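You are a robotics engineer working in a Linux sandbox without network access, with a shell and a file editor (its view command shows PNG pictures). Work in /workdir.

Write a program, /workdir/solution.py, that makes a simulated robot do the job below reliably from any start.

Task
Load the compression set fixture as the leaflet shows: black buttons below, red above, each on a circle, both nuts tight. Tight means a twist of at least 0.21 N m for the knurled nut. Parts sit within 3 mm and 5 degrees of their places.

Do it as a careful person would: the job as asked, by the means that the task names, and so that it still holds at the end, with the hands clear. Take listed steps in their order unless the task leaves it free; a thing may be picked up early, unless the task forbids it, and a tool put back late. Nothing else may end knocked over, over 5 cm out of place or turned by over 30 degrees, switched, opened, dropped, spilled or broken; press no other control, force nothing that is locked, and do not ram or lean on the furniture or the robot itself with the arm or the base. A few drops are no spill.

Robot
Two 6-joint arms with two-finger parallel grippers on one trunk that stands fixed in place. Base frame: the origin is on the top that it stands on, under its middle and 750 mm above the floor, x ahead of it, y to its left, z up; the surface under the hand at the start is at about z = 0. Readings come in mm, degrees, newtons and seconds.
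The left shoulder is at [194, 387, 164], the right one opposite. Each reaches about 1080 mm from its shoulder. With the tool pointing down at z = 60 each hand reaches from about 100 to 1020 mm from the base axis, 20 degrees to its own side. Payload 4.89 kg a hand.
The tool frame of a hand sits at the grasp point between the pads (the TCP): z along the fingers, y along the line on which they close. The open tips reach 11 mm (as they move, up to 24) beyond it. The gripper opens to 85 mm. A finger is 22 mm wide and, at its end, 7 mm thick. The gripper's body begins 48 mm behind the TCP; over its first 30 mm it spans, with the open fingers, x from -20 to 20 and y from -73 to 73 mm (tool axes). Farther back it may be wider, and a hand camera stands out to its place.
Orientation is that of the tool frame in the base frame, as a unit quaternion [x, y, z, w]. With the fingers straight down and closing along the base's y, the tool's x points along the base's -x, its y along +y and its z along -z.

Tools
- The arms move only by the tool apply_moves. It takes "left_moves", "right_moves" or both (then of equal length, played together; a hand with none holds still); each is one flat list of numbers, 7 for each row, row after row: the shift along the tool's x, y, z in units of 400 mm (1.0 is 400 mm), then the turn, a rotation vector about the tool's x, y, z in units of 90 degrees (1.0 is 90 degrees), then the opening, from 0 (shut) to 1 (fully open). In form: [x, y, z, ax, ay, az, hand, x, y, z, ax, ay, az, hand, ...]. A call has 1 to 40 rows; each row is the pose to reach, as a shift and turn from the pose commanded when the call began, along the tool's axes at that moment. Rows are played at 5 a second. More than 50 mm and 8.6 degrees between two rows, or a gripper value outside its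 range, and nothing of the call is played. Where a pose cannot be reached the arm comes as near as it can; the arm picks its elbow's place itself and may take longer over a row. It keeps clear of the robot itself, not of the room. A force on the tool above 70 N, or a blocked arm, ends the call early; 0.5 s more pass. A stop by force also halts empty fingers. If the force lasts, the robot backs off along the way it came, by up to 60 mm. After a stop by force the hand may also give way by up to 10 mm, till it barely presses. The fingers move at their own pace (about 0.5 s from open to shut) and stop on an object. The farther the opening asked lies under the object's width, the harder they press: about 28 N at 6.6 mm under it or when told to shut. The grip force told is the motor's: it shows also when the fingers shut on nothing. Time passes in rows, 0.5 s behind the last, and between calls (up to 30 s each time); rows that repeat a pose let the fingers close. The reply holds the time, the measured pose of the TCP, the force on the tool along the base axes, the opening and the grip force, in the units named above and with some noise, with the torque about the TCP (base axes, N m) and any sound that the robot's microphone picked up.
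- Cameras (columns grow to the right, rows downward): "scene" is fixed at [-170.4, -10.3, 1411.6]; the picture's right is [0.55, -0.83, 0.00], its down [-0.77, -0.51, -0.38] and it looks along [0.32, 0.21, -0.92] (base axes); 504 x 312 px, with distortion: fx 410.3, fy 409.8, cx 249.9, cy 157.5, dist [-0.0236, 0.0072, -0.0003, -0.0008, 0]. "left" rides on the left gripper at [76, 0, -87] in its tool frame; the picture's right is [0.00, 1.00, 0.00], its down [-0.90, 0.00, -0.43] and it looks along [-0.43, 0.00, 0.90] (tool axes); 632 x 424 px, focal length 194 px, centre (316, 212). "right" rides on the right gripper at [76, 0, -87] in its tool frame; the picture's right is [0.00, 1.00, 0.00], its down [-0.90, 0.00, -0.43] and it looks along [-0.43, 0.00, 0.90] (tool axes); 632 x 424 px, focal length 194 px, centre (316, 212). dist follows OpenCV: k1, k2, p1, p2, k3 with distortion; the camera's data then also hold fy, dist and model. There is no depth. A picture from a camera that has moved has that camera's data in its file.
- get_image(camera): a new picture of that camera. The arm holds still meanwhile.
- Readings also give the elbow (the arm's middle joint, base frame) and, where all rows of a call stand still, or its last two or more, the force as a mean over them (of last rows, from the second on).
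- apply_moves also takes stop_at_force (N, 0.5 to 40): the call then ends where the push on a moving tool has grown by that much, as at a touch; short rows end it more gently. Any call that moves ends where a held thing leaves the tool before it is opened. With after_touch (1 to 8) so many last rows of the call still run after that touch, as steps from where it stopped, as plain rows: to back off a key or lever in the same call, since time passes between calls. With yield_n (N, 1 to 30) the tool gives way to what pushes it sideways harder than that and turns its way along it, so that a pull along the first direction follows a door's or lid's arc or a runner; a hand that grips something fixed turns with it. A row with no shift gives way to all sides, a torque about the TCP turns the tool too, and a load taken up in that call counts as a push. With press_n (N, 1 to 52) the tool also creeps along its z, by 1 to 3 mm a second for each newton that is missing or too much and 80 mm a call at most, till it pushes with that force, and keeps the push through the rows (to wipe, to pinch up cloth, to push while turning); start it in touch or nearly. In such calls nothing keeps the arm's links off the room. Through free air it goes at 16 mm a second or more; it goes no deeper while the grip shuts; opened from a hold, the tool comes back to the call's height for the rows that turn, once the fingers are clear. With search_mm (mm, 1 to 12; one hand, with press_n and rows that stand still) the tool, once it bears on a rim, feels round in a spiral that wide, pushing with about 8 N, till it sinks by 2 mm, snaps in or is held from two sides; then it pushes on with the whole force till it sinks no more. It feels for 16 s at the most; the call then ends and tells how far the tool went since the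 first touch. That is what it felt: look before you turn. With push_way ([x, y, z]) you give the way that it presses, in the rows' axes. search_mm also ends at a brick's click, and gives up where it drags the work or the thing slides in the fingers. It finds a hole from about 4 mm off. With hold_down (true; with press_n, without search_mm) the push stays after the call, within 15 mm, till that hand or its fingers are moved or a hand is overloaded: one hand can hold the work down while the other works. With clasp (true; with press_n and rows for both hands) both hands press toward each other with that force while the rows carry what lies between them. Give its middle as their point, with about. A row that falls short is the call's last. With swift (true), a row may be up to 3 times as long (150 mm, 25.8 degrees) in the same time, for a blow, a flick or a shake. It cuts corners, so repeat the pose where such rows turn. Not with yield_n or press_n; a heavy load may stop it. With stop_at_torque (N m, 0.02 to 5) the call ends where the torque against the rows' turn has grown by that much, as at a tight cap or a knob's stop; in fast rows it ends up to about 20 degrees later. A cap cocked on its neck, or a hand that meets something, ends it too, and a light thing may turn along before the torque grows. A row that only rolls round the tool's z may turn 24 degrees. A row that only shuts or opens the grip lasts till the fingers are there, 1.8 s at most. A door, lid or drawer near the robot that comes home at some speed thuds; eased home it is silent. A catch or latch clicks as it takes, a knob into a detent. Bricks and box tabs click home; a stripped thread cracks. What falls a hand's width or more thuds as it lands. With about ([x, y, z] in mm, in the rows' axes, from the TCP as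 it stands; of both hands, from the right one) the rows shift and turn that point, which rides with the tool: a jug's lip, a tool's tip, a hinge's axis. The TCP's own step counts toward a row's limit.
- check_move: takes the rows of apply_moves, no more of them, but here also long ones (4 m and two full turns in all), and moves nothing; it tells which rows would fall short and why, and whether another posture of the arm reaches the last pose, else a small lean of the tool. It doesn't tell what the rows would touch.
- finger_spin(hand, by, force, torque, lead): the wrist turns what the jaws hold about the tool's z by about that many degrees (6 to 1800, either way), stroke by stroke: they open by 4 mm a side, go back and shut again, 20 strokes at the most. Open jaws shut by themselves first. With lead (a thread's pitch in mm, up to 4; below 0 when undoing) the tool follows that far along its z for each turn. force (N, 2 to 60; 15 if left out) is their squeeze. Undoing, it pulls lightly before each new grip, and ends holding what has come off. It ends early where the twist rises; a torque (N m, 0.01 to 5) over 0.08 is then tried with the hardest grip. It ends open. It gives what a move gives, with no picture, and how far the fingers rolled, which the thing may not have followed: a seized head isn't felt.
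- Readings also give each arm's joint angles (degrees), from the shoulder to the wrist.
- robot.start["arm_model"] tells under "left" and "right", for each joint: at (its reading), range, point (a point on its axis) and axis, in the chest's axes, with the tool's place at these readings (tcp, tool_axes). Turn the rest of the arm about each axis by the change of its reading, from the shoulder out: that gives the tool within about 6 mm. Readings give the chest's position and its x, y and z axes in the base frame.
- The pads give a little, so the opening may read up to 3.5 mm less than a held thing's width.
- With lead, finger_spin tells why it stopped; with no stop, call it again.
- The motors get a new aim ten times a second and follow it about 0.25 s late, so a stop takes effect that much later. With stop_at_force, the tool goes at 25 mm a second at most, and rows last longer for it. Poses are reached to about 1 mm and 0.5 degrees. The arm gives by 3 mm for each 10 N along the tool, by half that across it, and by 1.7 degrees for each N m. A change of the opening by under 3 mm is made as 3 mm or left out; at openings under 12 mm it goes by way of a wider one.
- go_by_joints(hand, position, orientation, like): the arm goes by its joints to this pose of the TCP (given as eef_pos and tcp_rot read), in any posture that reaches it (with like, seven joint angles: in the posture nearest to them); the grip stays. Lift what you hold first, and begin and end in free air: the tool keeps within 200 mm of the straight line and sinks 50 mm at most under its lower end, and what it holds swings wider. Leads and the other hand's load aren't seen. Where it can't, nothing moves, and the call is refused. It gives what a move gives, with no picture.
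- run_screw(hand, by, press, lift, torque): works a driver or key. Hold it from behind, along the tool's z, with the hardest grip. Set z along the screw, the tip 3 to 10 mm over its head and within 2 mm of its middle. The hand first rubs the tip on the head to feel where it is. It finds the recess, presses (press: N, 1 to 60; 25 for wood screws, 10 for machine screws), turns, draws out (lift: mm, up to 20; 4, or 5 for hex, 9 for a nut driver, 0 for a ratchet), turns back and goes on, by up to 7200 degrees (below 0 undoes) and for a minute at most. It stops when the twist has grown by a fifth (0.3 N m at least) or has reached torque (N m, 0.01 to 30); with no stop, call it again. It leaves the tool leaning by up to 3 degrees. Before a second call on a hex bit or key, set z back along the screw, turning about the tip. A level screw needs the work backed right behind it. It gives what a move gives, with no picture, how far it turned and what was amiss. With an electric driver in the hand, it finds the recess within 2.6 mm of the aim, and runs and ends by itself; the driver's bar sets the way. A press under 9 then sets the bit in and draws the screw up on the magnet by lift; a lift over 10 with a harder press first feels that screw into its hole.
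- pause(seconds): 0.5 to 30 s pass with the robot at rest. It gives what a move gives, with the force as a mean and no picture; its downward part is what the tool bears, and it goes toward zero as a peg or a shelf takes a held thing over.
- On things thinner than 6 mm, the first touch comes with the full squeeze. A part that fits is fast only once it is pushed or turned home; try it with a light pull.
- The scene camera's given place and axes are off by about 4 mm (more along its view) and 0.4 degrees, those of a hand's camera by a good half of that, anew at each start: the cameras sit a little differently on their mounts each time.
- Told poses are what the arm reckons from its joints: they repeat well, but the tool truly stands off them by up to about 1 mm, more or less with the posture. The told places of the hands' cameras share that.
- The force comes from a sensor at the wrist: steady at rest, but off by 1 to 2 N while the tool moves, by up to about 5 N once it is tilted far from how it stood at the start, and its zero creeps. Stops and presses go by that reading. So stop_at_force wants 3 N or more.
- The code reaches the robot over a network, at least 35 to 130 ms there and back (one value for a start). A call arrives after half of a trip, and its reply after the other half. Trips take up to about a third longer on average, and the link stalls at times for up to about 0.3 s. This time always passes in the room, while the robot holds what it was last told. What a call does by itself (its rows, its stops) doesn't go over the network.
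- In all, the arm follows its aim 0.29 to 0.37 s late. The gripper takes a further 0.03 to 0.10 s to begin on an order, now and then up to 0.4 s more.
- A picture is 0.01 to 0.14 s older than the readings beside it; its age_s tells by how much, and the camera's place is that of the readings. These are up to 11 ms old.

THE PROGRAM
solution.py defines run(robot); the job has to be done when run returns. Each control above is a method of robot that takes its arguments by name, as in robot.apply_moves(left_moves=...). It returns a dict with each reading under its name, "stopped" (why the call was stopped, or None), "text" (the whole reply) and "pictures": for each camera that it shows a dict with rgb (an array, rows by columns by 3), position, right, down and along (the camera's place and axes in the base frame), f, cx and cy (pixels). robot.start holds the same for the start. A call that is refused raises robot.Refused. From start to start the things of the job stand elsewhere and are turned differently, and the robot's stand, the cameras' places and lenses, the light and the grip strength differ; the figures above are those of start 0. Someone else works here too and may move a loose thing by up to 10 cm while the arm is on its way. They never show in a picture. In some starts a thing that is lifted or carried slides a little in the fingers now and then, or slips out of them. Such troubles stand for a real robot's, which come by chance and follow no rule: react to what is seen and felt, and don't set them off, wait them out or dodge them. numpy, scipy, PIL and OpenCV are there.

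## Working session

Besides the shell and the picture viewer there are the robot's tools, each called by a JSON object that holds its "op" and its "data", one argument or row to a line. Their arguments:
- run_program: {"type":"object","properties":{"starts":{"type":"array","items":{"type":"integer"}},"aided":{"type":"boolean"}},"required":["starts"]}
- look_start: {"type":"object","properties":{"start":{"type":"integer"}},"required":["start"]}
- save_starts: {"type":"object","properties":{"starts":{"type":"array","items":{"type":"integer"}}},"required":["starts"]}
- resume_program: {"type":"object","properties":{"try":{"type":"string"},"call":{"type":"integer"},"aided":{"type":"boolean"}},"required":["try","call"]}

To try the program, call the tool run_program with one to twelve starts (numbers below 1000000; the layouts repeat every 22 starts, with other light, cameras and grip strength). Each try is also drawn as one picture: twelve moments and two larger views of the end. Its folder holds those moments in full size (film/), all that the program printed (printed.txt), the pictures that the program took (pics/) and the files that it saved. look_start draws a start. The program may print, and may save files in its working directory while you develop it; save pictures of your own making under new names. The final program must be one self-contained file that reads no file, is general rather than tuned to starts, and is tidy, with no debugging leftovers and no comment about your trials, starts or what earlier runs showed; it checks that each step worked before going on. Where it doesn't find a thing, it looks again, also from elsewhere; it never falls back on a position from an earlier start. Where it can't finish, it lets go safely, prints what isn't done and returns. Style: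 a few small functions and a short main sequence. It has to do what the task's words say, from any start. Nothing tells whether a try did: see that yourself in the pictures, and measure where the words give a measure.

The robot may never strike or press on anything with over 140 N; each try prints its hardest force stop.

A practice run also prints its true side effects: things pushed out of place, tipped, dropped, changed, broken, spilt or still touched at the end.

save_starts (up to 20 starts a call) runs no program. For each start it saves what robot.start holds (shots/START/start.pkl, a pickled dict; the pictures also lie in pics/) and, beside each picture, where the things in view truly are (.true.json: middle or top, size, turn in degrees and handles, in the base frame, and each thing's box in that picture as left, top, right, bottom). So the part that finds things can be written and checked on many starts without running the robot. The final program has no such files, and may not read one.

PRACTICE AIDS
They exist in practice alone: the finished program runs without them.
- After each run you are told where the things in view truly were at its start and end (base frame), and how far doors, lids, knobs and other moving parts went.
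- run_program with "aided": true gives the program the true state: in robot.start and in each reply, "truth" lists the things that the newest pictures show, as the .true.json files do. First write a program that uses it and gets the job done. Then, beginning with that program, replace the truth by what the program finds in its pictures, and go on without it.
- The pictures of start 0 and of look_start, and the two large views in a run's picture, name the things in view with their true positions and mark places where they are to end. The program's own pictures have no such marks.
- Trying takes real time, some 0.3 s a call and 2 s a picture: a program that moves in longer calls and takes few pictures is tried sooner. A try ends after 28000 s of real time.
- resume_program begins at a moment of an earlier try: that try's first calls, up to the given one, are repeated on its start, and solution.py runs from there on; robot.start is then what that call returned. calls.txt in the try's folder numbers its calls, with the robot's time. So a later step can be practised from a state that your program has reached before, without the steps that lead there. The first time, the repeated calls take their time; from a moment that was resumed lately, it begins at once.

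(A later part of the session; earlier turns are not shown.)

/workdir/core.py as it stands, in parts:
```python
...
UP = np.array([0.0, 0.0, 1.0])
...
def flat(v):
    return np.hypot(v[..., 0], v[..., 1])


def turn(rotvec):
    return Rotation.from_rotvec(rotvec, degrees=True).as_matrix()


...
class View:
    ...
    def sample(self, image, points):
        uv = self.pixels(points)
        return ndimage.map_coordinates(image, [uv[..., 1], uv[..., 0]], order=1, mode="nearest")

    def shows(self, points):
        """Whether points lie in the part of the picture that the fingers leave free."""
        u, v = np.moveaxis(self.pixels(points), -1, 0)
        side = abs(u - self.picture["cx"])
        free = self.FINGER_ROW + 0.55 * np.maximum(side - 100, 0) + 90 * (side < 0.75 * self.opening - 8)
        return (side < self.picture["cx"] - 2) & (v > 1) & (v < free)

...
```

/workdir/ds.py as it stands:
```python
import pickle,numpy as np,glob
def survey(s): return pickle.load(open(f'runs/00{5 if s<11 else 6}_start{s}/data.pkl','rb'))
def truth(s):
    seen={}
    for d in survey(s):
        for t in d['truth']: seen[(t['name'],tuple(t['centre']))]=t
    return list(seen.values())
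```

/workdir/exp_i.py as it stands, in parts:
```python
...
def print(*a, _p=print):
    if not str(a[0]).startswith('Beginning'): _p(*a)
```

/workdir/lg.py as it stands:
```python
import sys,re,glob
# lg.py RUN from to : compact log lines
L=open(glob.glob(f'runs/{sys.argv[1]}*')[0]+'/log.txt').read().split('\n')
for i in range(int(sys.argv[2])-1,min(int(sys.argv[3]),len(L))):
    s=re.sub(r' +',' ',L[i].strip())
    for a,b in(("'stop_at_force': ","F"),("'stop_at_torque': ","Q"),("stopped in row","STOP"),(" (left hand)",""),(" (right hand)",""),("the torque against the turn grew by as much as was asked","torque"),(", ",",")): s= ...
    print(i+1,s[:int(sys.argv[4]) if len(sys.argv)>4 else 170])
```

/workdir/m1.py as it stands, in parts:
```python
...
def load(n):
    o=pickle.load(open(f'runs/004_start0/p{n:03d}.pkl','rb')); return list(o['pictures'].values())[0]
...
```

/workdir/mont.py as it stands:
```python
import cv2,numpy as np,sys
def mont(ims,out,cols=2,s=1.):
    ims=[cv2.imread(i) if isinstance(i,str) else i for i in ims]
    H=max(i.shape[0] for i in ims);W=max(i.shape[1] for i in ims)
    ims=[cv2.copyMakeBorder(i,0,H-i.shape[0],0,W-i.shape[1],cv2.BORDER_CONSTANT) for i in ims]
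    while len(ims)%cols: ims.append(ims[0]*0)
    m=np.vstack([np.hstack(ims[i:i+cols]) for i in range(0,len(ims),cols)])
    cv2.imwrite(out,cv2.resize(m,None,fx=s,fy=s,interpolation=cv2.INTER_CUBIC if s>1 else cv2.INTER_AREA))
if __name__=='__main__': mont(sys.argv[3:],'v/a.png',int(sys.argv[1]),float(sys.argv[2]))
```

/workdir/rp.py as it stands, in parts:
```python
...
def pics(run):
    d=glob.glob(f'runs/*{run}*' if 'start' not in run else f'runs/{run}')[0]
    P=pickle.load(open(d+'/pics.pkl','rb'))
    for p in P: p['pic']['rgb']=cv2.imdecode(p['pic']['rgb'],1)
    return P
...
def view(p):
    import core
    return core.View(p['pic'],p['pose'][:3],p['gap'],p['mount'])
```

```bash
cd /workdir; python3 lg.py 049_start241 1008 1200 150 | grep -v "hover\|find_on_edge.*()" | head -120
```

```text
1008 > deliver (nut,-76.00,66.00) left (0.00,0.00)
1010 ===== DROP nut near [287. 122. 154. 6. 0. -0.]
1011 #634 t993 l18 [289.2,145.5,162.8] [25.5 0.4 -0. ] F [-0.7,-0.6,0.0] T [0.1,-0.12,0.01] w 24.4 0.1
1012 #635 t994 l1 [289.2,145.5,162.8] [25.5 0.4 -0. ] F [-0.7,-0.7,-0.1] T [0.11,-0.12,0.0] w 24.4 0.0
1013 !! TROUBLE a nut did not stay in the hand
1014 > regroup
1015 #636 t996 l4 [289.2,145.5,162.8] [25.5 0.4 -0. ] F [-0.8,-0.9,-0.2] T [0.13,-0.13,0.0] w 35.3 0.0
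1016 #637 t997 l3 [289.0,145.5,169.7] [25.5 0.4 -0. ] F [-0.4,-0.4,-0.3] T [0.07,-0.07,0.0] w 35.6 0.0
1017 #638 pic 105
1018 < regroup None
1019 > fetch (nut,-76.00,66.00)
1020 > reaches nut[290.8 169.27 66. ]y90.2 left (0.00,0.00) -> True
1022 #641 t1002 l12 [286.8,-26.3,104.2] [-29.9 -0.1 0.3] F [-0.4,-0.5,0.8] T [0.07,-0.05,0.01] w 43.1 0.0
1024 > look_closely left nut[286.44 -25.96 0. ]y0.0
1025 #642 pic 106
1026 < look_closely nut[285.78 -27.83 0. ]y0.0
1028 > feel_for_collar left nut[285.78 -27.83 0. ]y0.0 [285.78 -27.83 24.97 -30. 0. 0. ]
1029 #643 t1004 l3 [286.1,-27.2,63.9] [-29.9 0.1 -0.3] F [-0.3,-0.3,0.6] T [0.05,-0.04,0.03] w 43.1 0.0
1030 #644 t1006 l8 {F8} [286.1,-28.1,36.4] [-29.9 -0.1 0.1] F [-0.2,-0.6,0.6] T [0.09,-0.05,0.02] w 43.1 0.2
1031 #645 t1009 l4 [286.0,-28.1,36.4] [-29.9 -0.1 0.1] F [-0.2,-0.4,0.7] T [0.06,-0.05,0.02] w 20.7 16.2
1032 #646 t1010 l4 [286.0,-28.1,36.4] [-29.9 -0.1 0.1] F [-0.3,-0.4,0.7] T [0.07,-0.05,0.01] w 43.1 0.0
1033 #647 t1012 l4 [285.8,-27.9,105.5] [-29.9 -0.1 0.1] F [-0.1,-0.4,-0.1] T [0.07,-0.02,-0.01] w 43.1 0.0
1034 #648 pic 107
1035 < feel_for_collar None
1036 #649 t1013 l4 [286.1,-27.9,50.6] [-30.4 0.2 -0.3] F [-0.3,-0.5,0.9] T [0.08,-0.05,0.02] w 43.1 0.1
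1037 #650 t1016 l8 {F8} [285.6,-27.8,25.0] [-29.9 -0.1 0.3] F [0.0,-0.4,0.5] T [0.06,-0.02,0.02] w 43.1 0.0
1038 #651 t1017 l4 [285.6,-27.8,25.0] [-29.9 -0.1 0.3] F [-0.4,-0.6,0.7] T [0.08,-0.08,0.02] w 31.6 26.7
1039 #652 t1019 l4 [285.8,-27.8,105.1] [-29.9 -0.1 0.3] F [-0.5,-0.7,-0.7] T [0.1,-0.09,0.0] w 31.6 26.2
1040 < fetch (left,(0.00,0.00))
1041 > turn_up left (0.00,0.00)
1043 #654 t1023 l16 [283.1,-32.5,105.3] [44.7 0.2 0.3] F [-0.4,-0.6,-0.4] T [0.09,-0.05,0.01] w 31.6 26.2
1045 #659 t1025 l4 [283.6,-31.4,46.5] [45.2 0.2 0.2] F [-0.4,-0.2,0.0] T [0.06,-0.09,0.01] w 31.6 26.4
1046 > lower left [283.38 -31.77 25. 45. -0.05 0.25]
1047 #660 t1026 l5 {F8} [283.8,-31.8,37.4] [45.2 -0.2 0.3] F [-0.7,-0.5,-0.1] T [0.08,-0.09,0.01] w 31.6 26.1
1048 #661 t1029 l15 {F5} [283.5,-32.4,24.8] [45.2 -0.3 0.2] F [-0.6,-0.2,1.2] T [0.04,-0.11,0.02] w 31.6 26.6 STOP 11: force; the commanded pose now lies o
1049 < lower None
1050 #662 t1031 l4 [283.5,-32.4,24.8] [45.2 -0.3 0.2] F [-0.6,-0.4,0.7] T [0.06,-0.12,0.02] w 43.1 0.0
1051 > tip_over left nut[285. -30. 0.]y45.0T180s0.32
1052 #663 t1032 l1 [283.2,-31.6,50.7] [45.2 -0.3 0.2] F [-0.4,-0.5,-0.1] T [0.07,-0.06,0.0] w 43.1 0.0
1053 #664 t1034 l11 [312.3,-3.4,35.9] [45. 60.3 0.1] F [-1.1,-3.6,2.8] T [0.49,-0.31,-0.22] w 43.1 0.1
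1054 #665 t1037 l8 {F8} [296.6,-18.0,23.1] [44.9 60.2 0.1] F [-1.2,-3.0,2.9] T [0.48,-0.31,-0.14] w 43.1 0.0
1055 #666 t1039 l4 [296.8,-17.9,23.1] [44.7 60.4 -0.1] F [-1.7,-3.2,6.7] T [0.46,-0.31,-0.22] w 31.6 26.6
1056 #667 t1040 l1 [296.1,-18.6,47.8] [45.3 59.8 0. ] F [-1.1,-3.5,1.4] T [0.45,-0.26,-0.23] w 31.6 26.4
1057 #668 t1043 l15 [274.4,-39.7,51.2] [ 44.9 -30.3 0.2] F [0.0,1.0,-0.5] T [-0.11,-0.02,-0.01] w 31.6 26.1
1058 #669 t1046 l14 {F5} [274.2,-40.8,32.8] [ 45.2 -30.3 -0.2] F [0.0,0.4,0.4] T [-0.09,0.02,0.01] w 31.6 26.6 STOP 12: force; the commanded pose now lies 
1059 #670 t1048 l4 [274.3,-40.7,32.9] [ 45. -29.8 -0.1] F [0.1,0.5,0.7] T [-0.06,0.02,0.02] w 42.8 0.1
1060 < tip_over nut[285. -30. 0.]y45.0T90s0.32
1061 > tip_over left nut[285. -30. 0.]y45.0T90s0.32
1062 #671 t1049 l1 [264.8,-49.4,55.7] [ 45. -29.8 -0.1] F [0.3,0.9,-0.5] T [-0.05,-0.01,-0.01] w 42.8 0.0
1063 #672 t1052 l15 [312.6,-2.6,42.8] [44.6 60. -0. ] F [-1.7,-3.5,2.9] T [0.53,-0.35,-0.15] w 42.8 0.1
1064 #673 t1055 l8 {F8} [296.5,-18.3,29.7] [45.2 59.9 -0. ] F [-1.1,-3.4,2.5] T [0.48,-0.29,-0.19] w 42.8 0.0
1065 #674 t1056 l4 [296.5,-18.3,29.8] [45.2 59.9 -0. ] F [-0.9,-3.2,3.0] T [0.5,-0.29,-0.21] w 31.1 23.6
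1066 #675 t1057 l1 [296.0,-18.8,54.8] [45.2 59.9 -0. ] F [-1.5,-3.3,1.4] T [0.44,-0.29,-0.16] w 31.1 24.3
1067 #676 t1061 l15 [275.4,-39.2,45.2] [ 44.8 -29.8 0.2] F [0.4,1.4,-0.3] T [-0.18,0.05,-0.03] w 30.8 24.2
1068 #677 t1064 l15 {F5} [275.1,-38.3,29.9] [ 44.8 -29.8 0.2] F [0.4,0.8,1.0] T [-0.11,0.06,0.03] w 30.8 24.0 STOP 10: force; the commanded pose now lies o
1069 #678 t1065 l4 [275.1,-38.3,29.9] [ 44.8 -29.8 0.2] F [0.3,0.8,0.5] T [-0.1,0.03,0.03] w 42.3 0.0
1070 < tip_over nut[285. -30. 0.]y45.0
1071 < turn_up None
1072 > regroup
1073 #679 t1067 l4 [275.1,-38.4,29.8] [ 44.8 -30.3 0.1] F [0.4,0.9,0.4] T [-0.11,0.03,0.02] w 53.5 0.1
1074 #680 t1068 l4 [246.3,-66.9,99.0] [ 44.8 -30.3 0.1] F [0.6,1.3,0.0] T [-0.11,0.03,-0.01] w 53.5 0.0
1075 #681 pic 108
1076 < regroup None
1077 > fetch (nut,-76.00,66.00)
1078 > reaches nut[290.8 169.27 66. ]y90.2 left (12.00,0.00) -> True
1080 #684 t1074 l16 [303.2,-34.9,105.2] [-15. 11.9 -0.2] F [-0.1,-0.7,0.7] T [0.11,-0.04,-0.03] w 43.7 0.1
1082 > look_closely left nut[285. -30. 0.]y45.0
1083 #685 pic 109
1084 < look_closely nut[285.32 -28.25 0. ]y0.0
1086 > feel_for_collar left nut[285.32 -28.25 0. ]y0.0 [287.06 -28.71 26.74 -15. 12. 0. ]
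1087 #686 t1076 l4 [292.0,-29.5,64.0] [-15. 11.9 -0.2] F [0.2,-0.5,1.1] T [0.09,0.0,-0.01] w 43.7 0.1
1088 #687 t1078 l8 {F8} [287.5,-28.9,39.0] [-14.9 12.3 0. ] F [0.3,-0.4,0.8] T [0.08,0.02,-0.02] w 43.7 0.1
1089 #688 t1080 l4 [287.5,-28.8,39.0] [-14.9 12.3 0.1] F [0.5,-0.3,0.4] T [0.1,0.03,-0.01] w 30.8 26.5
1090 #689 t1082 l4 [287.5,-28.8,39.0] [-14.9 12.3 0.1] F [0.3,-0.7,0.5] T [0.11,0.03,-0.02] w 43.1 0.0
1091 < feel_for_collar None
1092 #690 t1083 l3 [292.0,-30.2,51.6] [-15. 11.9 -0.2] F [-0.1,-0.3,0.1] T [0.05,-0.02,-0.04] w 43.1 0.0
1093 #691 t1085 l8 {F8} [286.6,-29.4,27.4] [-15. 11.9 -0.2] F [0.3,-0.3,1.0] T [0.05,0.01,0.0] w 43.1 0.0
1094 #692 t1087 l4 [287.1,-28.6,27.3] [-14.9 11.7 0.2] F [0.0,-0.8,0.9] T [0.12,-0.01,-0.02] w 30.8 21.9
1095 #693 t1088 l4 [303.3,-33.2,104.9] [-15. 12.1 -0.1] F [-0.1,-0.5,-0.4] T [0.1,-0.01,-0.04] w 30.8 20.6
1096 < fetch (left,(12.00,0.00))
1097 > deliver (nut,-76.00,66.00) left (12.00,0.00)
1099 #695 t1092 l15 [300.4,184.4,171.2] [60.3 11.8 0.5] F [-0.7,-1.4,-0.5] T [0.22,-0.13,-0.01] w 30.8 20.8
1101 #696 pic 110
1102 > see_fixture -> False
1103 #698 t1097 l17 [252.2,268.0,119.7] [150.1 0.4 -0.3] F [-0.5,-0.6,-0.3] T [0.09,-0.09,0.02] w 30.8 20.9
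1104 #699 pic 111
1105 > see_fixture -> base[290.51 245.39 0. ]y90.2
1107 #701 t1101 l15 [295.7,186.9,171.6] [75.6 12. 0.4] F [-1.2,-1.1,-0.3] T [0.18,-0.18,0.03] w 30.8 20.9
1109 > start_nut left nut[290.79 169.39 66. ]y90.2 [291.34 171.12 93.3 75.25 11.72 0.21]
1110 > stroke_angle left nut[290.79 169.39 66. ]y90.2 [291.34 171.12 93.3 75.25 11.72 0.21] -> 150
1111 #706 t1102 l4 [291.4,171.4,107.7] [75.1 11.6 0.2] F [-1.1,-1.1,0.1] T [0.2,-0.17,0.05] w 30.8 21.3
1112 #707 t1106 l21 {F6} [291.1,170.7,93.2] [75.1 11.6 0.2] F [-1.9,-2.9,0.9] T [0.18,-0.08,0.03] w 30.8 21.2 STOP 16: force; the commanded pose now lies o
1113 #708 t1108 l6 {F6} [291.1,170.7,93.2] [75.1 11.7 0.2] F [-1.6,-1.6,1.1] T [0.18,-0.15,0.08] w 30.8 21.1 STOP 4: force; the commanded pose now lies on 
1114 #709 t1112 l21 {'press_n': 4,'push_way': [-0.20328693603892017,-0.00312536867552754,0.9791142189277767]} [291.1,166.6,92.4] [-74.9 11.7 0.2] F [-3.6,-
1115 #710 t1114 l10 {F9} [291.0,166.6,92.4] [-75. 11.7 0.1] F [0.0,0.1,0.1] T [-0.04,0.04,0.02] w 30.8 21.8 STOP 6: force; the commanded pose now lies on t
1116 < start_nut None
1117 #711 t1116 l4 [291.0,166.6,92.4] [-74.5 11.7 0.2] F [0.6,0.5,0.4] T [-0.05,0.07,0.03] w 42.3 0.0
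1118 #712 t1117 l4 [295.4,152.2,168.5] [-74.5 11.7 0.2] F [0.1,0.5,0.1] T [-0.04,0.0,0.0] w 42.3 0.0
1119 > inspect left ()
1120 #713 pic 112 ([290.0,245.0,34.0],-90.0) ([291.0,169.0,74.0],120.0) ([191.0,448.0,9.0],-137.0)
1121 > see_fixture -> base[291.13 244.99 0. ]y90.2
1122 < inspect None
1123 < deliver None
1124 > fetch (nut,76.00,66.00)
1125 > reaches nut[290.8 320.99 66. ]y90.2 right (-12.00,0.00)
1126 > park left
1127 #715 t1124 l22 [290.0,776.6,307.6] [53.8 5.7 0.2] F [-0.1,-1.1,0.6] T [0.19,-0.04,-0.02] w 42.3 0.0
1128 #716 t1129 l22 [-350.7,668.5,427.9] [164.8 0.2 0.1] F [-0.1,-0.4,0.3] T [0.08,-0.03,-0.01] w 42.3 0.1
1129 < park True
1130 < reaches True
1132 #719 t1134 r15 [450.7,130.8,241.8] [95.2 -6.9 -0.2] F [0.2,-1.0,0.1] T [0.12,0.06,0.0] w 42.8 0.0
1133 #720 t1137 r15 [208.6,442.2,106.1] [165.1 -12. -0. ] F [0.1,-0.6,1.5] T [0.09,-0.02,-0.05] w 42.8 0.1
1135 > look_closely right nut[191.41 447.81 0. ]y0.0
1136 #721 pic 113 ([290.0,245.0,34.0],-90.0) ([291.0,169.0,74.0],120.0) ([191.0,448.0,9.0],-137.0)
1137 < look_closely nut[191.02 448. 0. ]y0.0
1139 > feel_for_collar right nut[191.02 448. 0. ]y0.0 [192.76 447.54 26.74 165. -12. 0. ]
1140 #722 t1139 r4 [197.8,446.4,63.9] [165.1 -12. -0. ] F [0.2,-0.2,0.9] T [0.03,0.0,-0.02] w 42.8 0.1
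1141 #723 t1141 r8 {F8} [192.8,447.4,38.8] [165.1 -12. -0. ] F [0.8,-1.0,1.3] T [0.15,0.09,-0.04] w 42.8 0.1
1142 #724 t1143 r4 [192.9,447.3,38.8] [165.1 -12. -0. ] F [0.9,-1.3,2.0] T [0.15,0.11,-0.04] w 31.9 26.7
1143 #725 t1145 r4 [192.9,447.3,38.8] [165.1 -12. -0. ] F [0.7,-1.2,1.5] T [0.16,0.07,-0.04] w 43.1 0.1
```

```bash
cd /workdir; python3 lg.py 049_start41 918 1333 150 | grep -v "hover\|find_on_edge.*()" | grep "TROUBLE\|look_closely\|STOP\|fetch\|pic" | head -80; python3 t53.py 049_start41 | sed -n 11,12p
```

```text
921 !! TROUBLE a red did not stay in the hand
925 #580 pic 106
927 > fetch (red,0.00,37.50)
932 > look_closely right red[347.53 86.83 0. ]y0.0
933 #584 pic 107
934 < look_closely red[347.1 86.74 0. ]y0.0
940 < fetch (right,(0.00,0.00))
945 #591 pic 108
948 #594 pic 109
956 #599 t936 r15 {F5} [290.3,344.8,62.5] [89.8 0. 0.2] F [-1.1,-0.7,1.1] T [0.11,-0.17,0.02] w 27.8 23.7 STOP 12: force; the commanded pose now lies on t
961 #602 pic 110
965 > fetch (red,40.00,37.50)
970 > look_closely right red[353.09 189.42 0. ]y140.0T90s0.99
971 #606 pic 111
974 < look_closely red[351.58 189.25 0. ]y140.0T90s0.96
980 < fetch (right,(48.00,0.00))
988 #619 t964 r15 {F5} [408.1,138.3,31.1] [-74.9 48.4 0.1] F [-1.6,-0.1,1.5] T [0.06,-0.16,-0.19] w 27.8 23.8 STOP 12: force; the commanded pose now lies 
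995 !! TROUBLE something is in the fingers' way
999 #626 pic 112
1002 > fetch (red,40.00,37.50)
1008 > look_closely right red[404.64 150.3 0. ]y105.0T90s0.95
1009 #631 pic 113
1012 < look_closely red[405.34 150.67 0. ]y105.0T90s0.97
1018 < fetch (right,(0.00,0.00))
1034 !! TROUBLE something is in the fingers' way
1038 #652 pic 114
1041 > fetch (red,40.00,37.50)
1047 > look_closely right red[403.17 152.01 0. ]y105.0T90s0.99
1048 #657 pic 115
1051 < look_closely red[404.14 151.81 0. ]y105.0T90s0.99
1057 < fetch (right,(0.00,0.00))
1073 !! TROUBLE something is in the fingers' way
1077 #678 pic 116
1080 > fetch (red,40.00,37.50)
1086 > look_closely right red[404.27 151.24 0. ]y105.0T90s0.96
1087 #683 pic 117
1090 < look_closely red[403.98 151.44 0. ]y105.0T90s0.98
1096 < fetch (right,(12.00,0.00))
1122 #709 pic 118
1124 > fetch (red,40.00,37.50)
1129 > look_closely right red[404.48 165.14 0. ]y0.0T180s0.15
1130 #713 pic 119
1131 < look_closely red[404.53 164.84 0. ]y0.0T180s0.28
1137 < fetch (right,(-12.00,0.00))
1152 !! TROUBLE something is in the fingers' way
1156 #733 pic 120
1158 > fetch (red,40.00,37.50)
1163 > look_closely right red[404.25 150.65 0. ]y0.0T180s0.23
1164 #737 pic 121
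1165 < look_closely red[404.1 150.42 0. ]y0.0T180s0.41
1171 < fetch (right,(12.00,0.00))
1188 !! TROUBLE something is in the fingers' way
1192 #759 pic 122
1194 > fetch (red,40.00,37.50)
1199 > look_closely right red[420.25 150.12 0. ]y0.0T180s0.23
1200 #763 pic 123
1201 < look_closely red[420.25 150.01 0. ]y0.0T180s0.27
1207 < fetch (right,(-12.00,0.00))
1222 !! TROUBLE something is in the fingers' way
1226 #783 pic 124
1228 > fetch (red,40.00,37.50)
1233 > look_closely right red[404.84 135.07 0. ]y0.0T180s0.21
1234 #787 pic 125
1235 < look_closely red[405.27 134.78 0. ]y0.0T180s0.34
1241 < fetch (right,(0.00,0.00))
1256 !! TROUBLE something is in the fingers' way
1260 #807 pic 126
1262 > fetch (red,40.00,37.50)
1272 > look_closely left red[404.9 135.72 0. ]y0.0T180s0.23
1273 #814 pic 127
1274 < look_closely red[405.41 136.26 0. ]y0.0T180s0.35
1280 < fetch (left,(0.00,0.00))
1315 #847 pic 128
1317 > fetch (red,40.00,37.50)
1322 > look_closely left red[405.43 134.13 0. ]y0.0
1323 #851 pic 129
1324 < look_closely red[405.18 134.52 0. ]y0.0
1330 < fetch (left,(12.00,0.00))
918 red [348  87  65] ring[290, 421, 42]t180 button[353, 190, 14]t90 ring[290, 269, 42]t180 | something is in  | something is in  | something is in  | something is in  | something is in  | something is in  | something is in 
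1333 red [360 294 136] ring[290, 421, 42]t180 ring[290, 269, 42]t180 S
```

```bash
cd /workdir; python3 lg.py 049_start41 1018 1040 190;  python3 lg.py 049_start41 1137 1156 190; python3 lg.py 049_start241 1146 1185 150 | grep -v "hover\|find_on_edge.*()"; python3 rp.py 049_start241 full 2 1 114 115 116 117
```

```text
1018 < fetch (right,(0.00,0.00))
1019 > turn_up right (0.00,0.00)
1020 > hover right ([404.88 149.8 31.4 -75. -0.2 0.3 ])
1021 #637 t994 r16 [404.9,151.0,125.2] [ 1.3 -0.1 -0. ] F [-1.1,-0.8,-0.5] T [0.14,-0.15,0.0] w 27.8 22.9 hardest press of base,trunk or arm so far: 70 N stops so far: 2
1022 #638 t998 r15 [404.8,149.4,112.0] [-75. 0.1 0.3] F [-0.9,-0.7,0.2] T [0.1,-0.13,0.04] w 27.8 23.9 hardest press of base,trunk or arm so far: 70 N stops so far: 2
1023 < hover [404.88 149.8 31.4 -75. -0.2 0.3 ]
1024 #643 t999 r4 [405.2,149.8,53.3] [-75. -0.4 0.4] F [-0.5,-0.6,0.0] T [0.08,-0.1,0.02] w 27.8 22.8 hardest press of base,trunk or arm so far: 70 N stops so far: 2
1025 > lower right [404.88 149.8 31.4 -75. -0.2 0.3 ]
1026 #644 t1001 r5 {F8} [404.6,150.1,43.0] [-75. -0. 0.2] F [-0.3,-0.1,-0.1] T [0.01,-0.05,0.04] w 27.8 22.8 hardest press of base,trunk or arm so far: 70 N stops so far: 2
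1027 #645 t1004 r14 {F5} [404.4,150.0,31.5] [-75. -0. 0.2] F [-0.6,-0.6,1.2] T [0.08,-0.1,0.02] w 27.8 23.4 hardest press of base,trunk or arm so far: 70 N stops so far: 2 STOP 11: force; the com
1028 < lower None
1029 #646 t1005 r4 [404.4,149.9,31.4] [-75. -0.4 0.4] F [-0.5,-0.3,0.5] T [0.06,-0.07,0.01] w 39.2 0.0 hardest press of base,trunk or arm so far: 70 N stops so far: 2
1030 > tip_over right red[405. 150. 0.]y-75.0T90s0.97
1031 #647 t1006 r1 [404.2,149.6,57.4] [-75. -0.4 0.4] F [-0.4,-1.0,-0.9] T [0.14,-0.08,0.02] w 39.2 0.1 hardest press of base,trunk or arm so far: 70 N stops so far: 2
1032 #648 t1010 r11 [419.0,115.3,57.6] [-74.7 55.2 0.3] F [-2.7,-0.9,0.3] T [0.13,-0.21,-0.34] w 39.2 0.0 the right forearm leant on something,up to 31 N hardest press of base,trunk or arm so far
1033 #649 t1012 r10 {F8} [422.7,124.2,65.2] [-73.7 56.8 1.4] F [-2.3,-1.1,-0.1] T [0.18,-0.16,-0.32] w 39.2 0.0 the right forearm leant on something,up to 72 N hardest press of base,trunk or arm 
1034 !! TROUBLE something is in the fingers' way
1035 > regroup
1036 #650 t1014 r4 [422.7,124.2,65.2] [-73.8 56.9 1.3] F [-2.4,-0.9,0.1] T [0.15,-0.17,-0.34] w 50.3 0.1 hardest press of base,trunk or arm so far: 70 N stops so far: 4
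1037 #651 t1015 r4 [439.2,58.8,108.8] [-73.8 57. 1.4] F [-2.2,-0.8,0.7] T [0.06,-0.16,-0.31] w 50.3 0.0 hardest press of base,trunk or arm so far: 70 N stops so far: 4
1038 #652 pic 114
1039 > find_on_edge red 0.90 -> (red[403.17 152.01 0. ]y105.0T90s0.99)
1040 < regroup None
1137 < fetch (right,(-12.00,0.00))
1138 > turn_up right (-12.00,0.00)
1139 > hover right ([404.64 151.79 27.2 -74.95 -11.94 -0.25])
1140 #719 t1127 r20 [400.9,167.9,104.9] [-74.9 -12.1 -0.1] F [-1.1,0.0,-0.4] T [-0.02,-0.17,0.07] w 27.8 23.7 hardest press of base,trunk or arm so far: 72 N stops so far: 6
1141 < hover [404.64 151.79 27.2 -74.95 -11.94 -0.25]
1142 #724 t1129 r4 [404.9,151.1,49.1] [-74.9 -12.1 -0.1] F [-0.6,0.5,-0.7] T [-0.1,-0.08,0.04] w 27.8 23.8 hardest press of base,trunk or arm so far: 72 N stops so far: 6
1143 > lower right [404.64 151.79 27.2 -74.95 -11.94 -0.25]
1144 #725 t1130 r5 {F8} [404.6,152.3,39.1] [-75. -11.7 -0.4] F [-0.5,-0.1,-0.6] T [0.01,-0.11,0.07] w 27.8 23.6 hardest press of base,trunk or arm so far: 72 N stops so far: 6
1145 #726 t1134 r14 {F5} [403.9,152.0,27.0] [-75. -11.9 -0.4] F [-0.5,-0.1,0.2] T [0.0,-0.07,0.05] w 27.8 24.0 hardest press of base,trunk or arm so far: 72 N stops so far: 6 STOP 12: force; the 
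1146 < lower None
1147 #727 t1135 r4 [403.9,152.0,27.0] [-75. -11.9 -0.4] F [-0.3,0.0,-0.3] T [-0.02,-0.07,0.05] w 38.5 0.0 hardest press of base,trunk or arm so far: 72 N stops so far: 6
1148 > tip_over right red[405. 150. 0.]y-75.0T180s0.28
1149 #728 t1136 r1 [403.6,157.3,52.9] [-75. -11.9 -0.4] F [-0.6,-0.4,-0.4] T [0.04,-0.12,0.01] w 38.5 0.1 hardest press of base,trunk or arm so far: 72 N stops so far: 6
1150 #729 t1140 r13 [418.0,116.1,52.8] [-74.3 53.5 1.2] F [-1.7,-0.3,0.1] T [0.09,-0.11,-0.21] w 38.5 0.1 the right forearm leant on something,up to 33 N hardest press of base,trunk or arm so far
1151 #730 t1142 r10 {F8} [422.2,123.4,61.8] [-73.8 55.5 1.8] F [-2.9,-0.5,-0.4] T [0.15,-0.2,-0.35] w 38.5 0.0 the right forearm leant on something,up to 73 N hardest press of base,trunk or arm s
1152 !! TROUBLE something is in the fingers' way
1153 > regroup
1154 #731 t1144 r4 [422.2,123.3,61.8] [-73.8 55.5 1.8] F [-2.7,0.1,-0.4] T [0.11,-0.18,-0.3] w 49.6 0.0 hardest press of base,trunk or arm so far: 72 N stops so far: 8
1155 #732 t1145 r4 [438.1,59.2,107.3] [-73.8 55.5 1.8] F [-2.1,-0.7,1.0] T [0.04,-0.19,-0.3] w 49.6 0.0 hardest press of base,trunk or arm so far: 72 N stops so far: 8
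1156 #733 pic 120
1146 #727 t1148 r8 {F8} [192.2,447.7,26.8] [164.6 -12.1 -0.1] F [0.7,-1.0,0.5] T [0.15,0.07,-0.05] w 43.1 0.1
1147 #728 t1150 r4 [192.2,447.8,27.0] [164.6 -11.6 0.1] F [0.5,-0.7,1.0] T [0.13,0.03,-0.04] w 31.9 26.1
1148 #729 t1151 r4 [210.0,442.6,104.4] [165. -12.1 0.1] F [0.4,-0.5,-0.3] T [0.07,0.04,-0.05] w 31.9 25.8
1149 < fetch (right,(-12.00,0.00))
1150 > deliver (nut,76.00,66.00) right (-12.00,0.00)
1152 #731 t1153 r9 [275.5,363.7,154.7] [165.4 -12.1 -0.1] F [0.5,-0.4,0.5] T [0.06,0.05,-0.03] w 24.1 0.0 heard: thud STOP 5: the held thing left the tool
1153 !! TROUBLE a nut did not stay in the hand
1154 > regroup
1155 #732 t1154 r4 [275.7,363.7,154.8] [165.5 -11.9 -0.1] F [0.6,0.2,0.9] T [-0.03,0.06,-0.03] w 35.3 0.0
1156 #733 t1156 r3 [278.6,362.2,169.5] [165.5 -11.9 -0.1] F [0.8,-0.4,0.1] T [0.07,0.11,-0.05] w 35.3 0.0
1157 #734 pic 114 ([290.0,245.0,34.0],-90.0) ([291.0,169.0,74.0],120.0) ([303.0,537.0,9.0],81.0)
1158 < regroup None
1159 > fetch (nut,76.00,66.00)
1160 > rescue nut -> None
1161 !! TROUBLE no nut lay within easy reach
1162 > regroup
1163 #735 t1159 r4 [278.5,362.2,169.4] [165.5 -11.9 -0.1] F [0.6,-0.5,0.4] T [0.07,0.08,-0.07] w 45.9 0.0
1164 #736 t1160 r3 [278.5,362.2,169.4] [165.5 -11.9 -0.1] F [0.5,-0.7,0.2] T [0.1,0.06,-0.08] w 45.9 0.0
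1165 #737 pic 115 ([290.0,245.0,34.0],-90.0) ([291.0,169.0,74.0],120.0) ([303.0,537.0,9.0],81.0)
1167 < regroup None
1168 > fetch (nut,76.00,66.00)
1169 > search nut
1170 #738 pic 116 ([290.0,245.0,34.0],-90.0) ([291.0,169.0,74.0],120.0) ([303.0,537.0,9.0],81.0)
1172 > find_on_edge nut 0.70 -> (nut[273.77 131.41 0. ]y60.0T90s0.76)
1173 #740 t1167 r17 [290.1,406.7,120.4] [75.3 -0.1 0.2] F [-0.1,-0.8,0.3] T [0.1,0.03,-0.02] w 45.9 0.0
1174 #741 pic 117 ([290.0,245.0,34.0],-90.0) ([291.0,169.0,74.0],120.0) ([303.0,537.0,9.0],81.0)
1177 #743 t1173 r18 [234.3,372.9,120.4] [165.7 -0.1 0.1] F [0.6,-1.1,0.9] T [0.17,0.13,-0.02] w 45.9 0.0
1178 #744 pic 118 ([290.0,245.0,34.0],-90.0) ([291.0,169.0,74.0],120.0) ([303.0,537.0,9.0],81.0)
1181 #746 t1178 r16 [286.2,361.1,124.7] [61.6 -0.2 0.1] F [-0.5,-1.1,-0.5] T [0.15,-0.04,-0.03] w 45.9 0.0
1182 #747 t1181 r15 [321.4,351.2,120.7] [-14.2 -0.2 -0.3] F [0.2,-0.6,0.1] T [0.08,0.06,-0.03] w 45.9 0.0
1183 #748 pic 119 ([290.0,245.0,34.0],-90.0) ([291.0,169.0,74.0],120.0) ([303.0,537.0,9.0],81.0)
```

View /workdir/v/a.png

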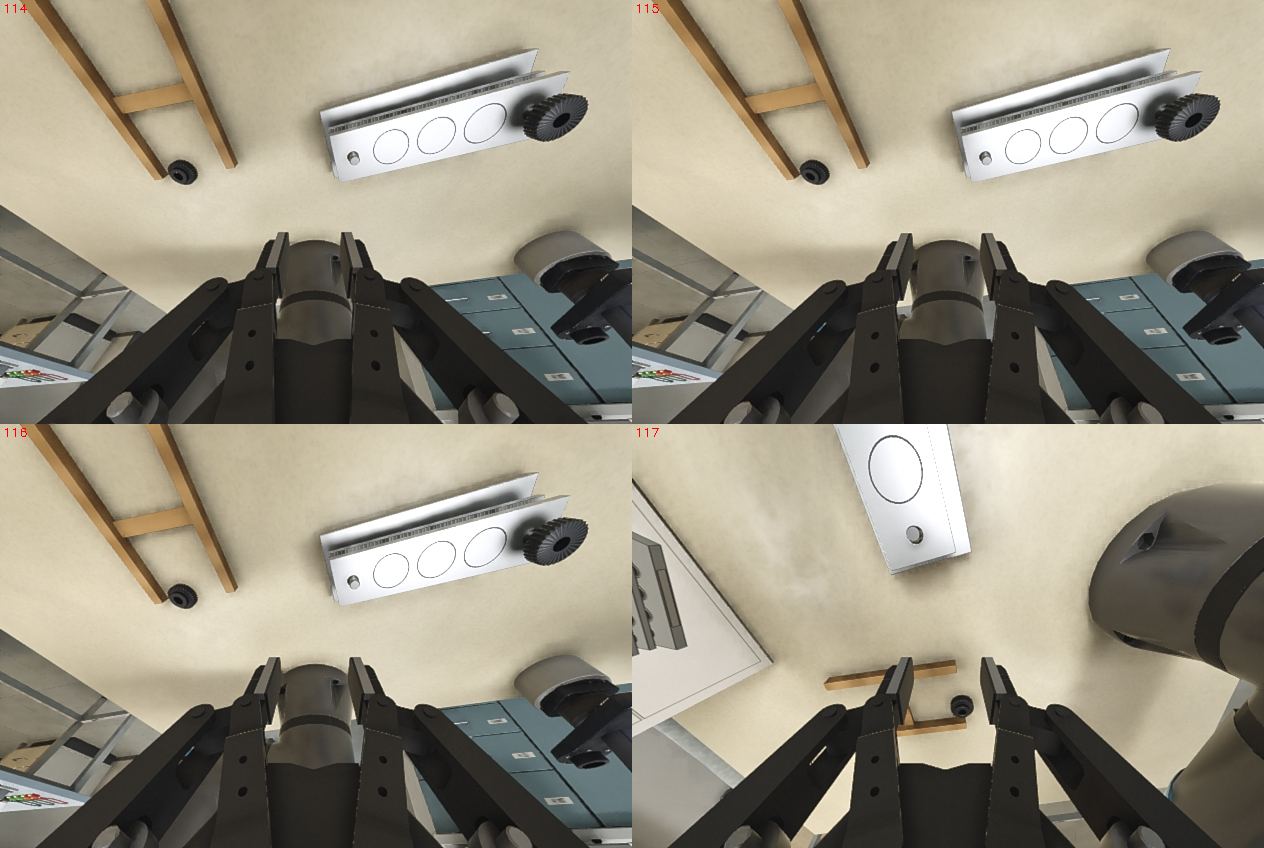

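```bash
cd /workdir; python3 - <<'EOF'
import glob,json,collections,pickle,numpy as np,re
from ds import truth
C=collections.defaultdict(set)
for s in range(22):
    T=truth(s)
    for f in glob.glob(f'shots/{s}/**/*.true.json',recursive=True):
        d=json.load(open(f)); T+= d if isinstance(d,list) else d.get('things',[])
    for t in T:
        n=t['name']
        if n in('set button','spacer ring','knurled nut','platen','fixture base'): continue
        c=t.get('centre') or t.get('middle'); C[n].add((tuple(c),tuple(t['size'])))
for n,v in C.items():
    a=np.array([x[0] for x in v]); print(n,len(v),a.min(0),a.max(0),{x[1] for x in v})
print(sorted(C['leaflet']))
EOF
grep -l "leant on" runs/*/log.txt; grep -c "leant on" runs/04[2347]*/calls.txt | head -3; head -c 600 runs/047_start238/calls.txt
```

```text
plate rest 22 [237. 426.   7.] [380. 633.   7.] {(112.0, 170.0, 14.0)}
leaflet 22 [544. 197. 133.] [612. 472. 133.] {(420.0, 193.0, 265.0)}
inner tube 3 [ 310. -129.   12.] [310. -29.  12.] {(19.0, 19.0, 24.0)}
outer shell 3 [ 240. -129.   12.] [240. -29.  12.] {(36.0, 36.0, 24.0)}
rubber charge 2 [ 380. -152.    6.] [380. -52.   6.] {(52.0, 29.0, 12.0)}
guide pin 2 [ 415. -326.   50.] [ 415. -226.   50.] {(16.0, 16.0, 87.0)}
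[((544.0, 462.0, 133.0), (420.0, 193.0, 265.0)), ((551.0, 472.0, 133.0), (420.0, 193.0, 265.0)), ((573.0, 451.0, 133.0), (420.0, 193.0, 265.0)), ((593.0, 332.0, 133.0), (420.0, 193.0, 265.0)), ((594.0, 385.0, 133.0), (420.0, 193.0, 265.0)), ((595.0, 263.0, 133.0), (420.0, 193.0, 265.0)), ((595.0, 370.0, 133.0), (420.0, 193.0, 265.0)), ((595.0, 388.0, 133.0), (420.0, 193.0, 265.0)), ((597.0, 286.0, 133.0), (420.0, 193.0, 265.0)), ((597.0, 401.0, 133.0), (420.0, 193.0, 265.0)), ((598.0, 270.0, 133.0), (420.0, 193.0, 265.0)), ((599.0, 259.0, 133.0), (420.0, 193.0, 265.0)), ((600.0, 452.0, 133.0), (420.0, 193.0, 265.0)), ((601.0, 272.0, 133.0), (420.0, 193.0, 265.0)), ((602.0, 412.0, 133.0), (420.0, 193.0, 265.0)), ((603.0, 359.0, 133.0), (420.0, 193.0, 265.0)), ((604.0, 327.0, 133.0), (420.0, 193.0, 265.0)), ((605.0, 413.0, 133.0), (420.0, 193.0, 265.0)), ((606.0, 403.0, 133.0), (420.0, 193.0, 265.0)), ((608.0, 378.0, 133.0), (420.0, 193.0, 265.0)), ((611.0, 267.0, 133.0), (420.0, 193.0, 265.0)), ((612.0, 197.0, 133.0), (420.0, 193.0, 265.0))]
runs/017_start23/log.txt
runs/039_start0/log.txt
runs/049_start41/log.txt
runs/042_start220/calls.txt:0
runs/042_start221/calls.txt:0
runs/042_start222/calls.txt:0
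1 0.1 s check_move
2 3.7 s apply_moves
3 3.9 s check_move
4 6.0 s apply_moves
5 6.2 s get_image
6 6.3 s check_move
7 8.7 s apply_moves
8 8.8 s get_image
9 9.1 s check_move
10 12.2 s apply_moves
11 12.3 s get_image
12 12.6 s check_move
13 17.7 s apply_moves
14 17.9 s check_move
15 21.5 s apply_moves
16 21.6 s get_image
17 21.8 s check_move
18 24.4 s apply_moves
19 24.5 s get_image
20 24.7 s check_move
21 27.1 s apply_moves
22 27.2 s get_image
23 27.4 s check_move
24 29.8 s apply_moves
25 29.9 s get_image
26 30.1 s check_move
27 32.5 s apply_moves
28 32.6 s get_image
29 37.9 s check_move
30 41.3
```

```bash
cd /workdir; grep -m2 "leant on" runs/039_start0/log.txt | sed 's/  */ /g' | cut -c1-260; python3 - <<'EOF'
# plan view of the empty rest from run pictures
import numpy as np,cv2,core
from core import *
from rp import pics,view
from mont import mont
ims=[]
for run,idx in(('049_start241',(114,117,119,120)),):
    P=pics(run)
    for i in range(114,len(P)):
        p=P[i]; v=view(p); c=np.array([380,506,14.]); 
        if not v.shows(c) or flat(v.eye-c)>170: continue
        g=np.moveaxis(np.mgrid[-110:110:.5,-110:110:.5,0:1],0,-1)[:,:,0]@turn(-91*UP).T+c
        im=np.dstack([v.sample(p['pic']['rgb'][...,k].astype(float),g) for k in(2,1,0)]).astype(np.uint8).copy()
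        for k in range(20,440,40): cv2.line(im,(k,0),(k,8),(0,0,255)); cv2.line(im,(0,k),(8,k),(0,0,255))
        cv2.putText(im,str(i),(12,25),0,.5,(0,0,255)); ims.append(im)
mont(ims[:3],'v/a.png',3)
from ds import truth
import glob,json
for s in range(0,22,4):
    T=[t for f in glob.glob(f'shots/{s}/**/*.true.json',recursive=True) for t in (lambda d:d if isinstance(d,list) else d.get('things',[]))(json.load(open(f)))]+truth(s)
    r=[t for t in T if t['name']=='plate rest'][0]; pl={tuple(t['centre']):t['yaw'] for t in T if t['name']=='platen'}
    print(s,r['yaw'],[((np.array(c)-r['centre'])@turn(r['yaw']*UP)).round().tolist() for c in pl],list(pl.values()))
EOF
```

```text
 #325 t520 r13 [558.0, -24.9, 36.4] [30.1 59.8 0.2] F [-1.4, 1.2, -0.2] T [-0.03, -0.12, 0.21] w 35.2 0.0 the right forearm leant on something, up to 6 N
0 -73.0 [[-0.0, -48.0, 11.0], [0.0, 48.0, 11.0]] [-73.0, -73.0]
4 -95.0 [[0.0, -48.0, 11.0], [-0.0, 48.0, 11.0]] [-95.0, -95.0]
8 -82.0 [[-1.0, -48.0, 11.0], [-0.0, 48.0, 11.0]] [-82.0, -82.0]
12 -123.0 [[-0.0, -48.0, 11.0], [-1.0, 49.0, 11.0]] [-123.0, -123.0]
16 -78.0 [[0.0, -48.0, 11.0], [-0.0, 47.0, 11.0]] [-78.0, -78.0]
20 -74.0 [[-0.0, -48.0, 11.0], [0.0, 48.0, 11.0]] [-74.0, -74.0]
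```

View /workdir/v/a.png

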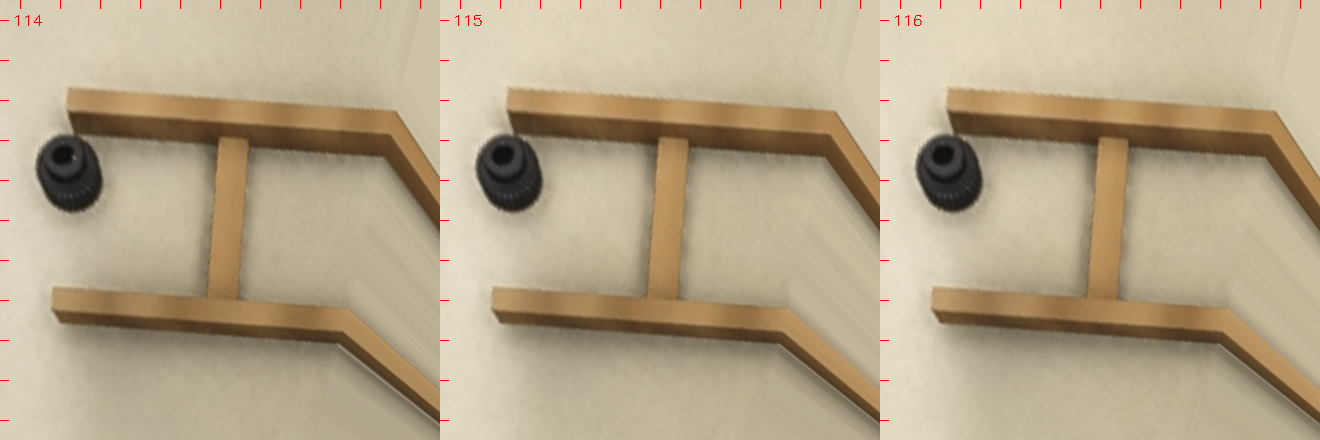

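```bash
cd /workdir; python3 - <<'EOF'
import pickle,numpy as np,core,glob,json
from core import *
PL=pickle.load(open('places.pkl','rb'))
from ds import truth
for s in range(22):
    T=[t for f in glob.glob(f'shots/{s}/**/*.true.json',recursive=True) for t in (lambda d:d if isinstance(d,list) else d.get('things',[]))(json.load(open(f)))]+truth(s)
    print(s,[(t.foot[:2].round().tolist(),float(t.yaw)) for t in PL[s][2] if t.kind=='leaflet'],{t['centre'][1] for t in T if t['name']=='guide pin'},'miny part',round(min(p.foot[1] for p in PL[s][1] if p.kind not in('tube','shell'))))
EOF
cat t13.py; python3 - <<'EOF'
import cv2
im=cv2.imread('/workdir/start0/pics/000_scene.png'); cv2.imwrite('/workdir/v/a.png',cv2.resize(im,None,fx=2.5,fy=2.5,interpolation=cv2.INTER_CUBIC))
EOF
```

```text
0 [([504.0, -462.0], 0.0), ([506.0, 266.0], -4.0)] set() miny part -68
1 [([507.0, -360.0], 0.0), ([516.0, 400.0], 0.0)] set() miny part 75
2 [([510.0, 268.0], 0.0), ([504.0, -462.0], 0.0)] set() miny part -47
3 [([501.0, 395.0], -3.0), ([507.0, -353.0], 0.0)] set() miny part 4
4 [([453.0, 463.0], -1.0), ([507.0, -370.0], 0.0)] {-226.0} miny part -117
5 [([513.0, 325.0], 1.0), ([507.0, -355.0], 0.0)] set() miny part 8
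6 [([504.0, 384.0], 1.0), ([504.0, -364.0], 0.0)] set() miny part 45
7 [([504.0, 404.0], 0.0), ([507.0, -355.0], 0.0)] set() miny part 32
8 [([519.0, 267.0], -1.0), ([504.0, -472.0], 0.0)] set() miny part -44
9 [([510.0, 360.0], -2.0), ([507.0, -470.0], 0.0)] set() miny part -65
10 [([510.0, 272.0], 1.0), ([507.0, -465.0], 0.0)] set() miny part -13
11 [([504.0, 451.0], 0.0), ([504.0, -358.0], 0.0)] set() miny part 62
12 [([504.0, 284.0], 0.0), ([510.0, -464.0], 0.0)] set() miny part -57
13 [([516.0, 382.0], -2.0), ([507.0, -368.0], 0.0)] set() miny part 2
14 [([459.0, 474.0], 0.0), ([510.0, -364.0], 0.0)] set() miny part 18
15 [([501.0, 335.0], 1.0), ([513.0, -409.0], 1.0)] set() miny part -68
16 [([501.0, -465.0], 0.0), ([501.0, 259.0], 0.0)] {-326.0} miny part -53
17 [([504.0, -362.0], 0.0), ([501.0, 364.0], 3.0)] set() miny part 27
18 [([507.0, -361.0], 0.0), ([483.0, 440.0], 6.0)] set() miny part 6
19 [([513.0, 411.0], 0.0), ([507.0, -366.0], 0.0)] set() miny part 9
20 [([513.0, 413.0], 1.0), ([507.0, -370.0], 0.0)] set() miny part 63
21 [([522.0, 196.0], 0.0), ([504.0, -462.0], 0.0)] set() miny part -53
# offline planning table per layout
from t12 import *
PL=pickle.load(open('places.pkl','rb'))
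for s in map(int,sys.argv[1:] or range(22)):
    place=Workplace(R()); place.base,place.parts,place.furniture,place.clutter=PL[s]
    for a in place.arms: a.parked=False
    out=[];t=time.time()
    for step in STACK:
        best=list(grips(place,step))
        if not best: out.append(step[0]+':NONE')
        else:
            c,poses,arm,part,off,direct=min(best,key=lambda x:x[0]); place.parts.remove(part); out.append(f"{arm.hand[0]}{int(poses[0][4]) or ''}{'DRAG' if off.any() else '' if direct else 'RELAY'}:{c:.0f}")
        place.loaded.append(step)
    sp=[min([(round(w[0][0]),a.hand[0]+str(l[0]),int(best_stroke(stances(place,a,n,l),w[0][1])[1])) for a in place.arms for l in LEANS for w in [seat_stances(place,a,n,l)] if w] or [None]) for at in STUDS for n in [place.seat(("nut",at,58))]]
    print(s,' '.join(out),sp,f'{time.time()-t:.0f}s',flush=True)
```

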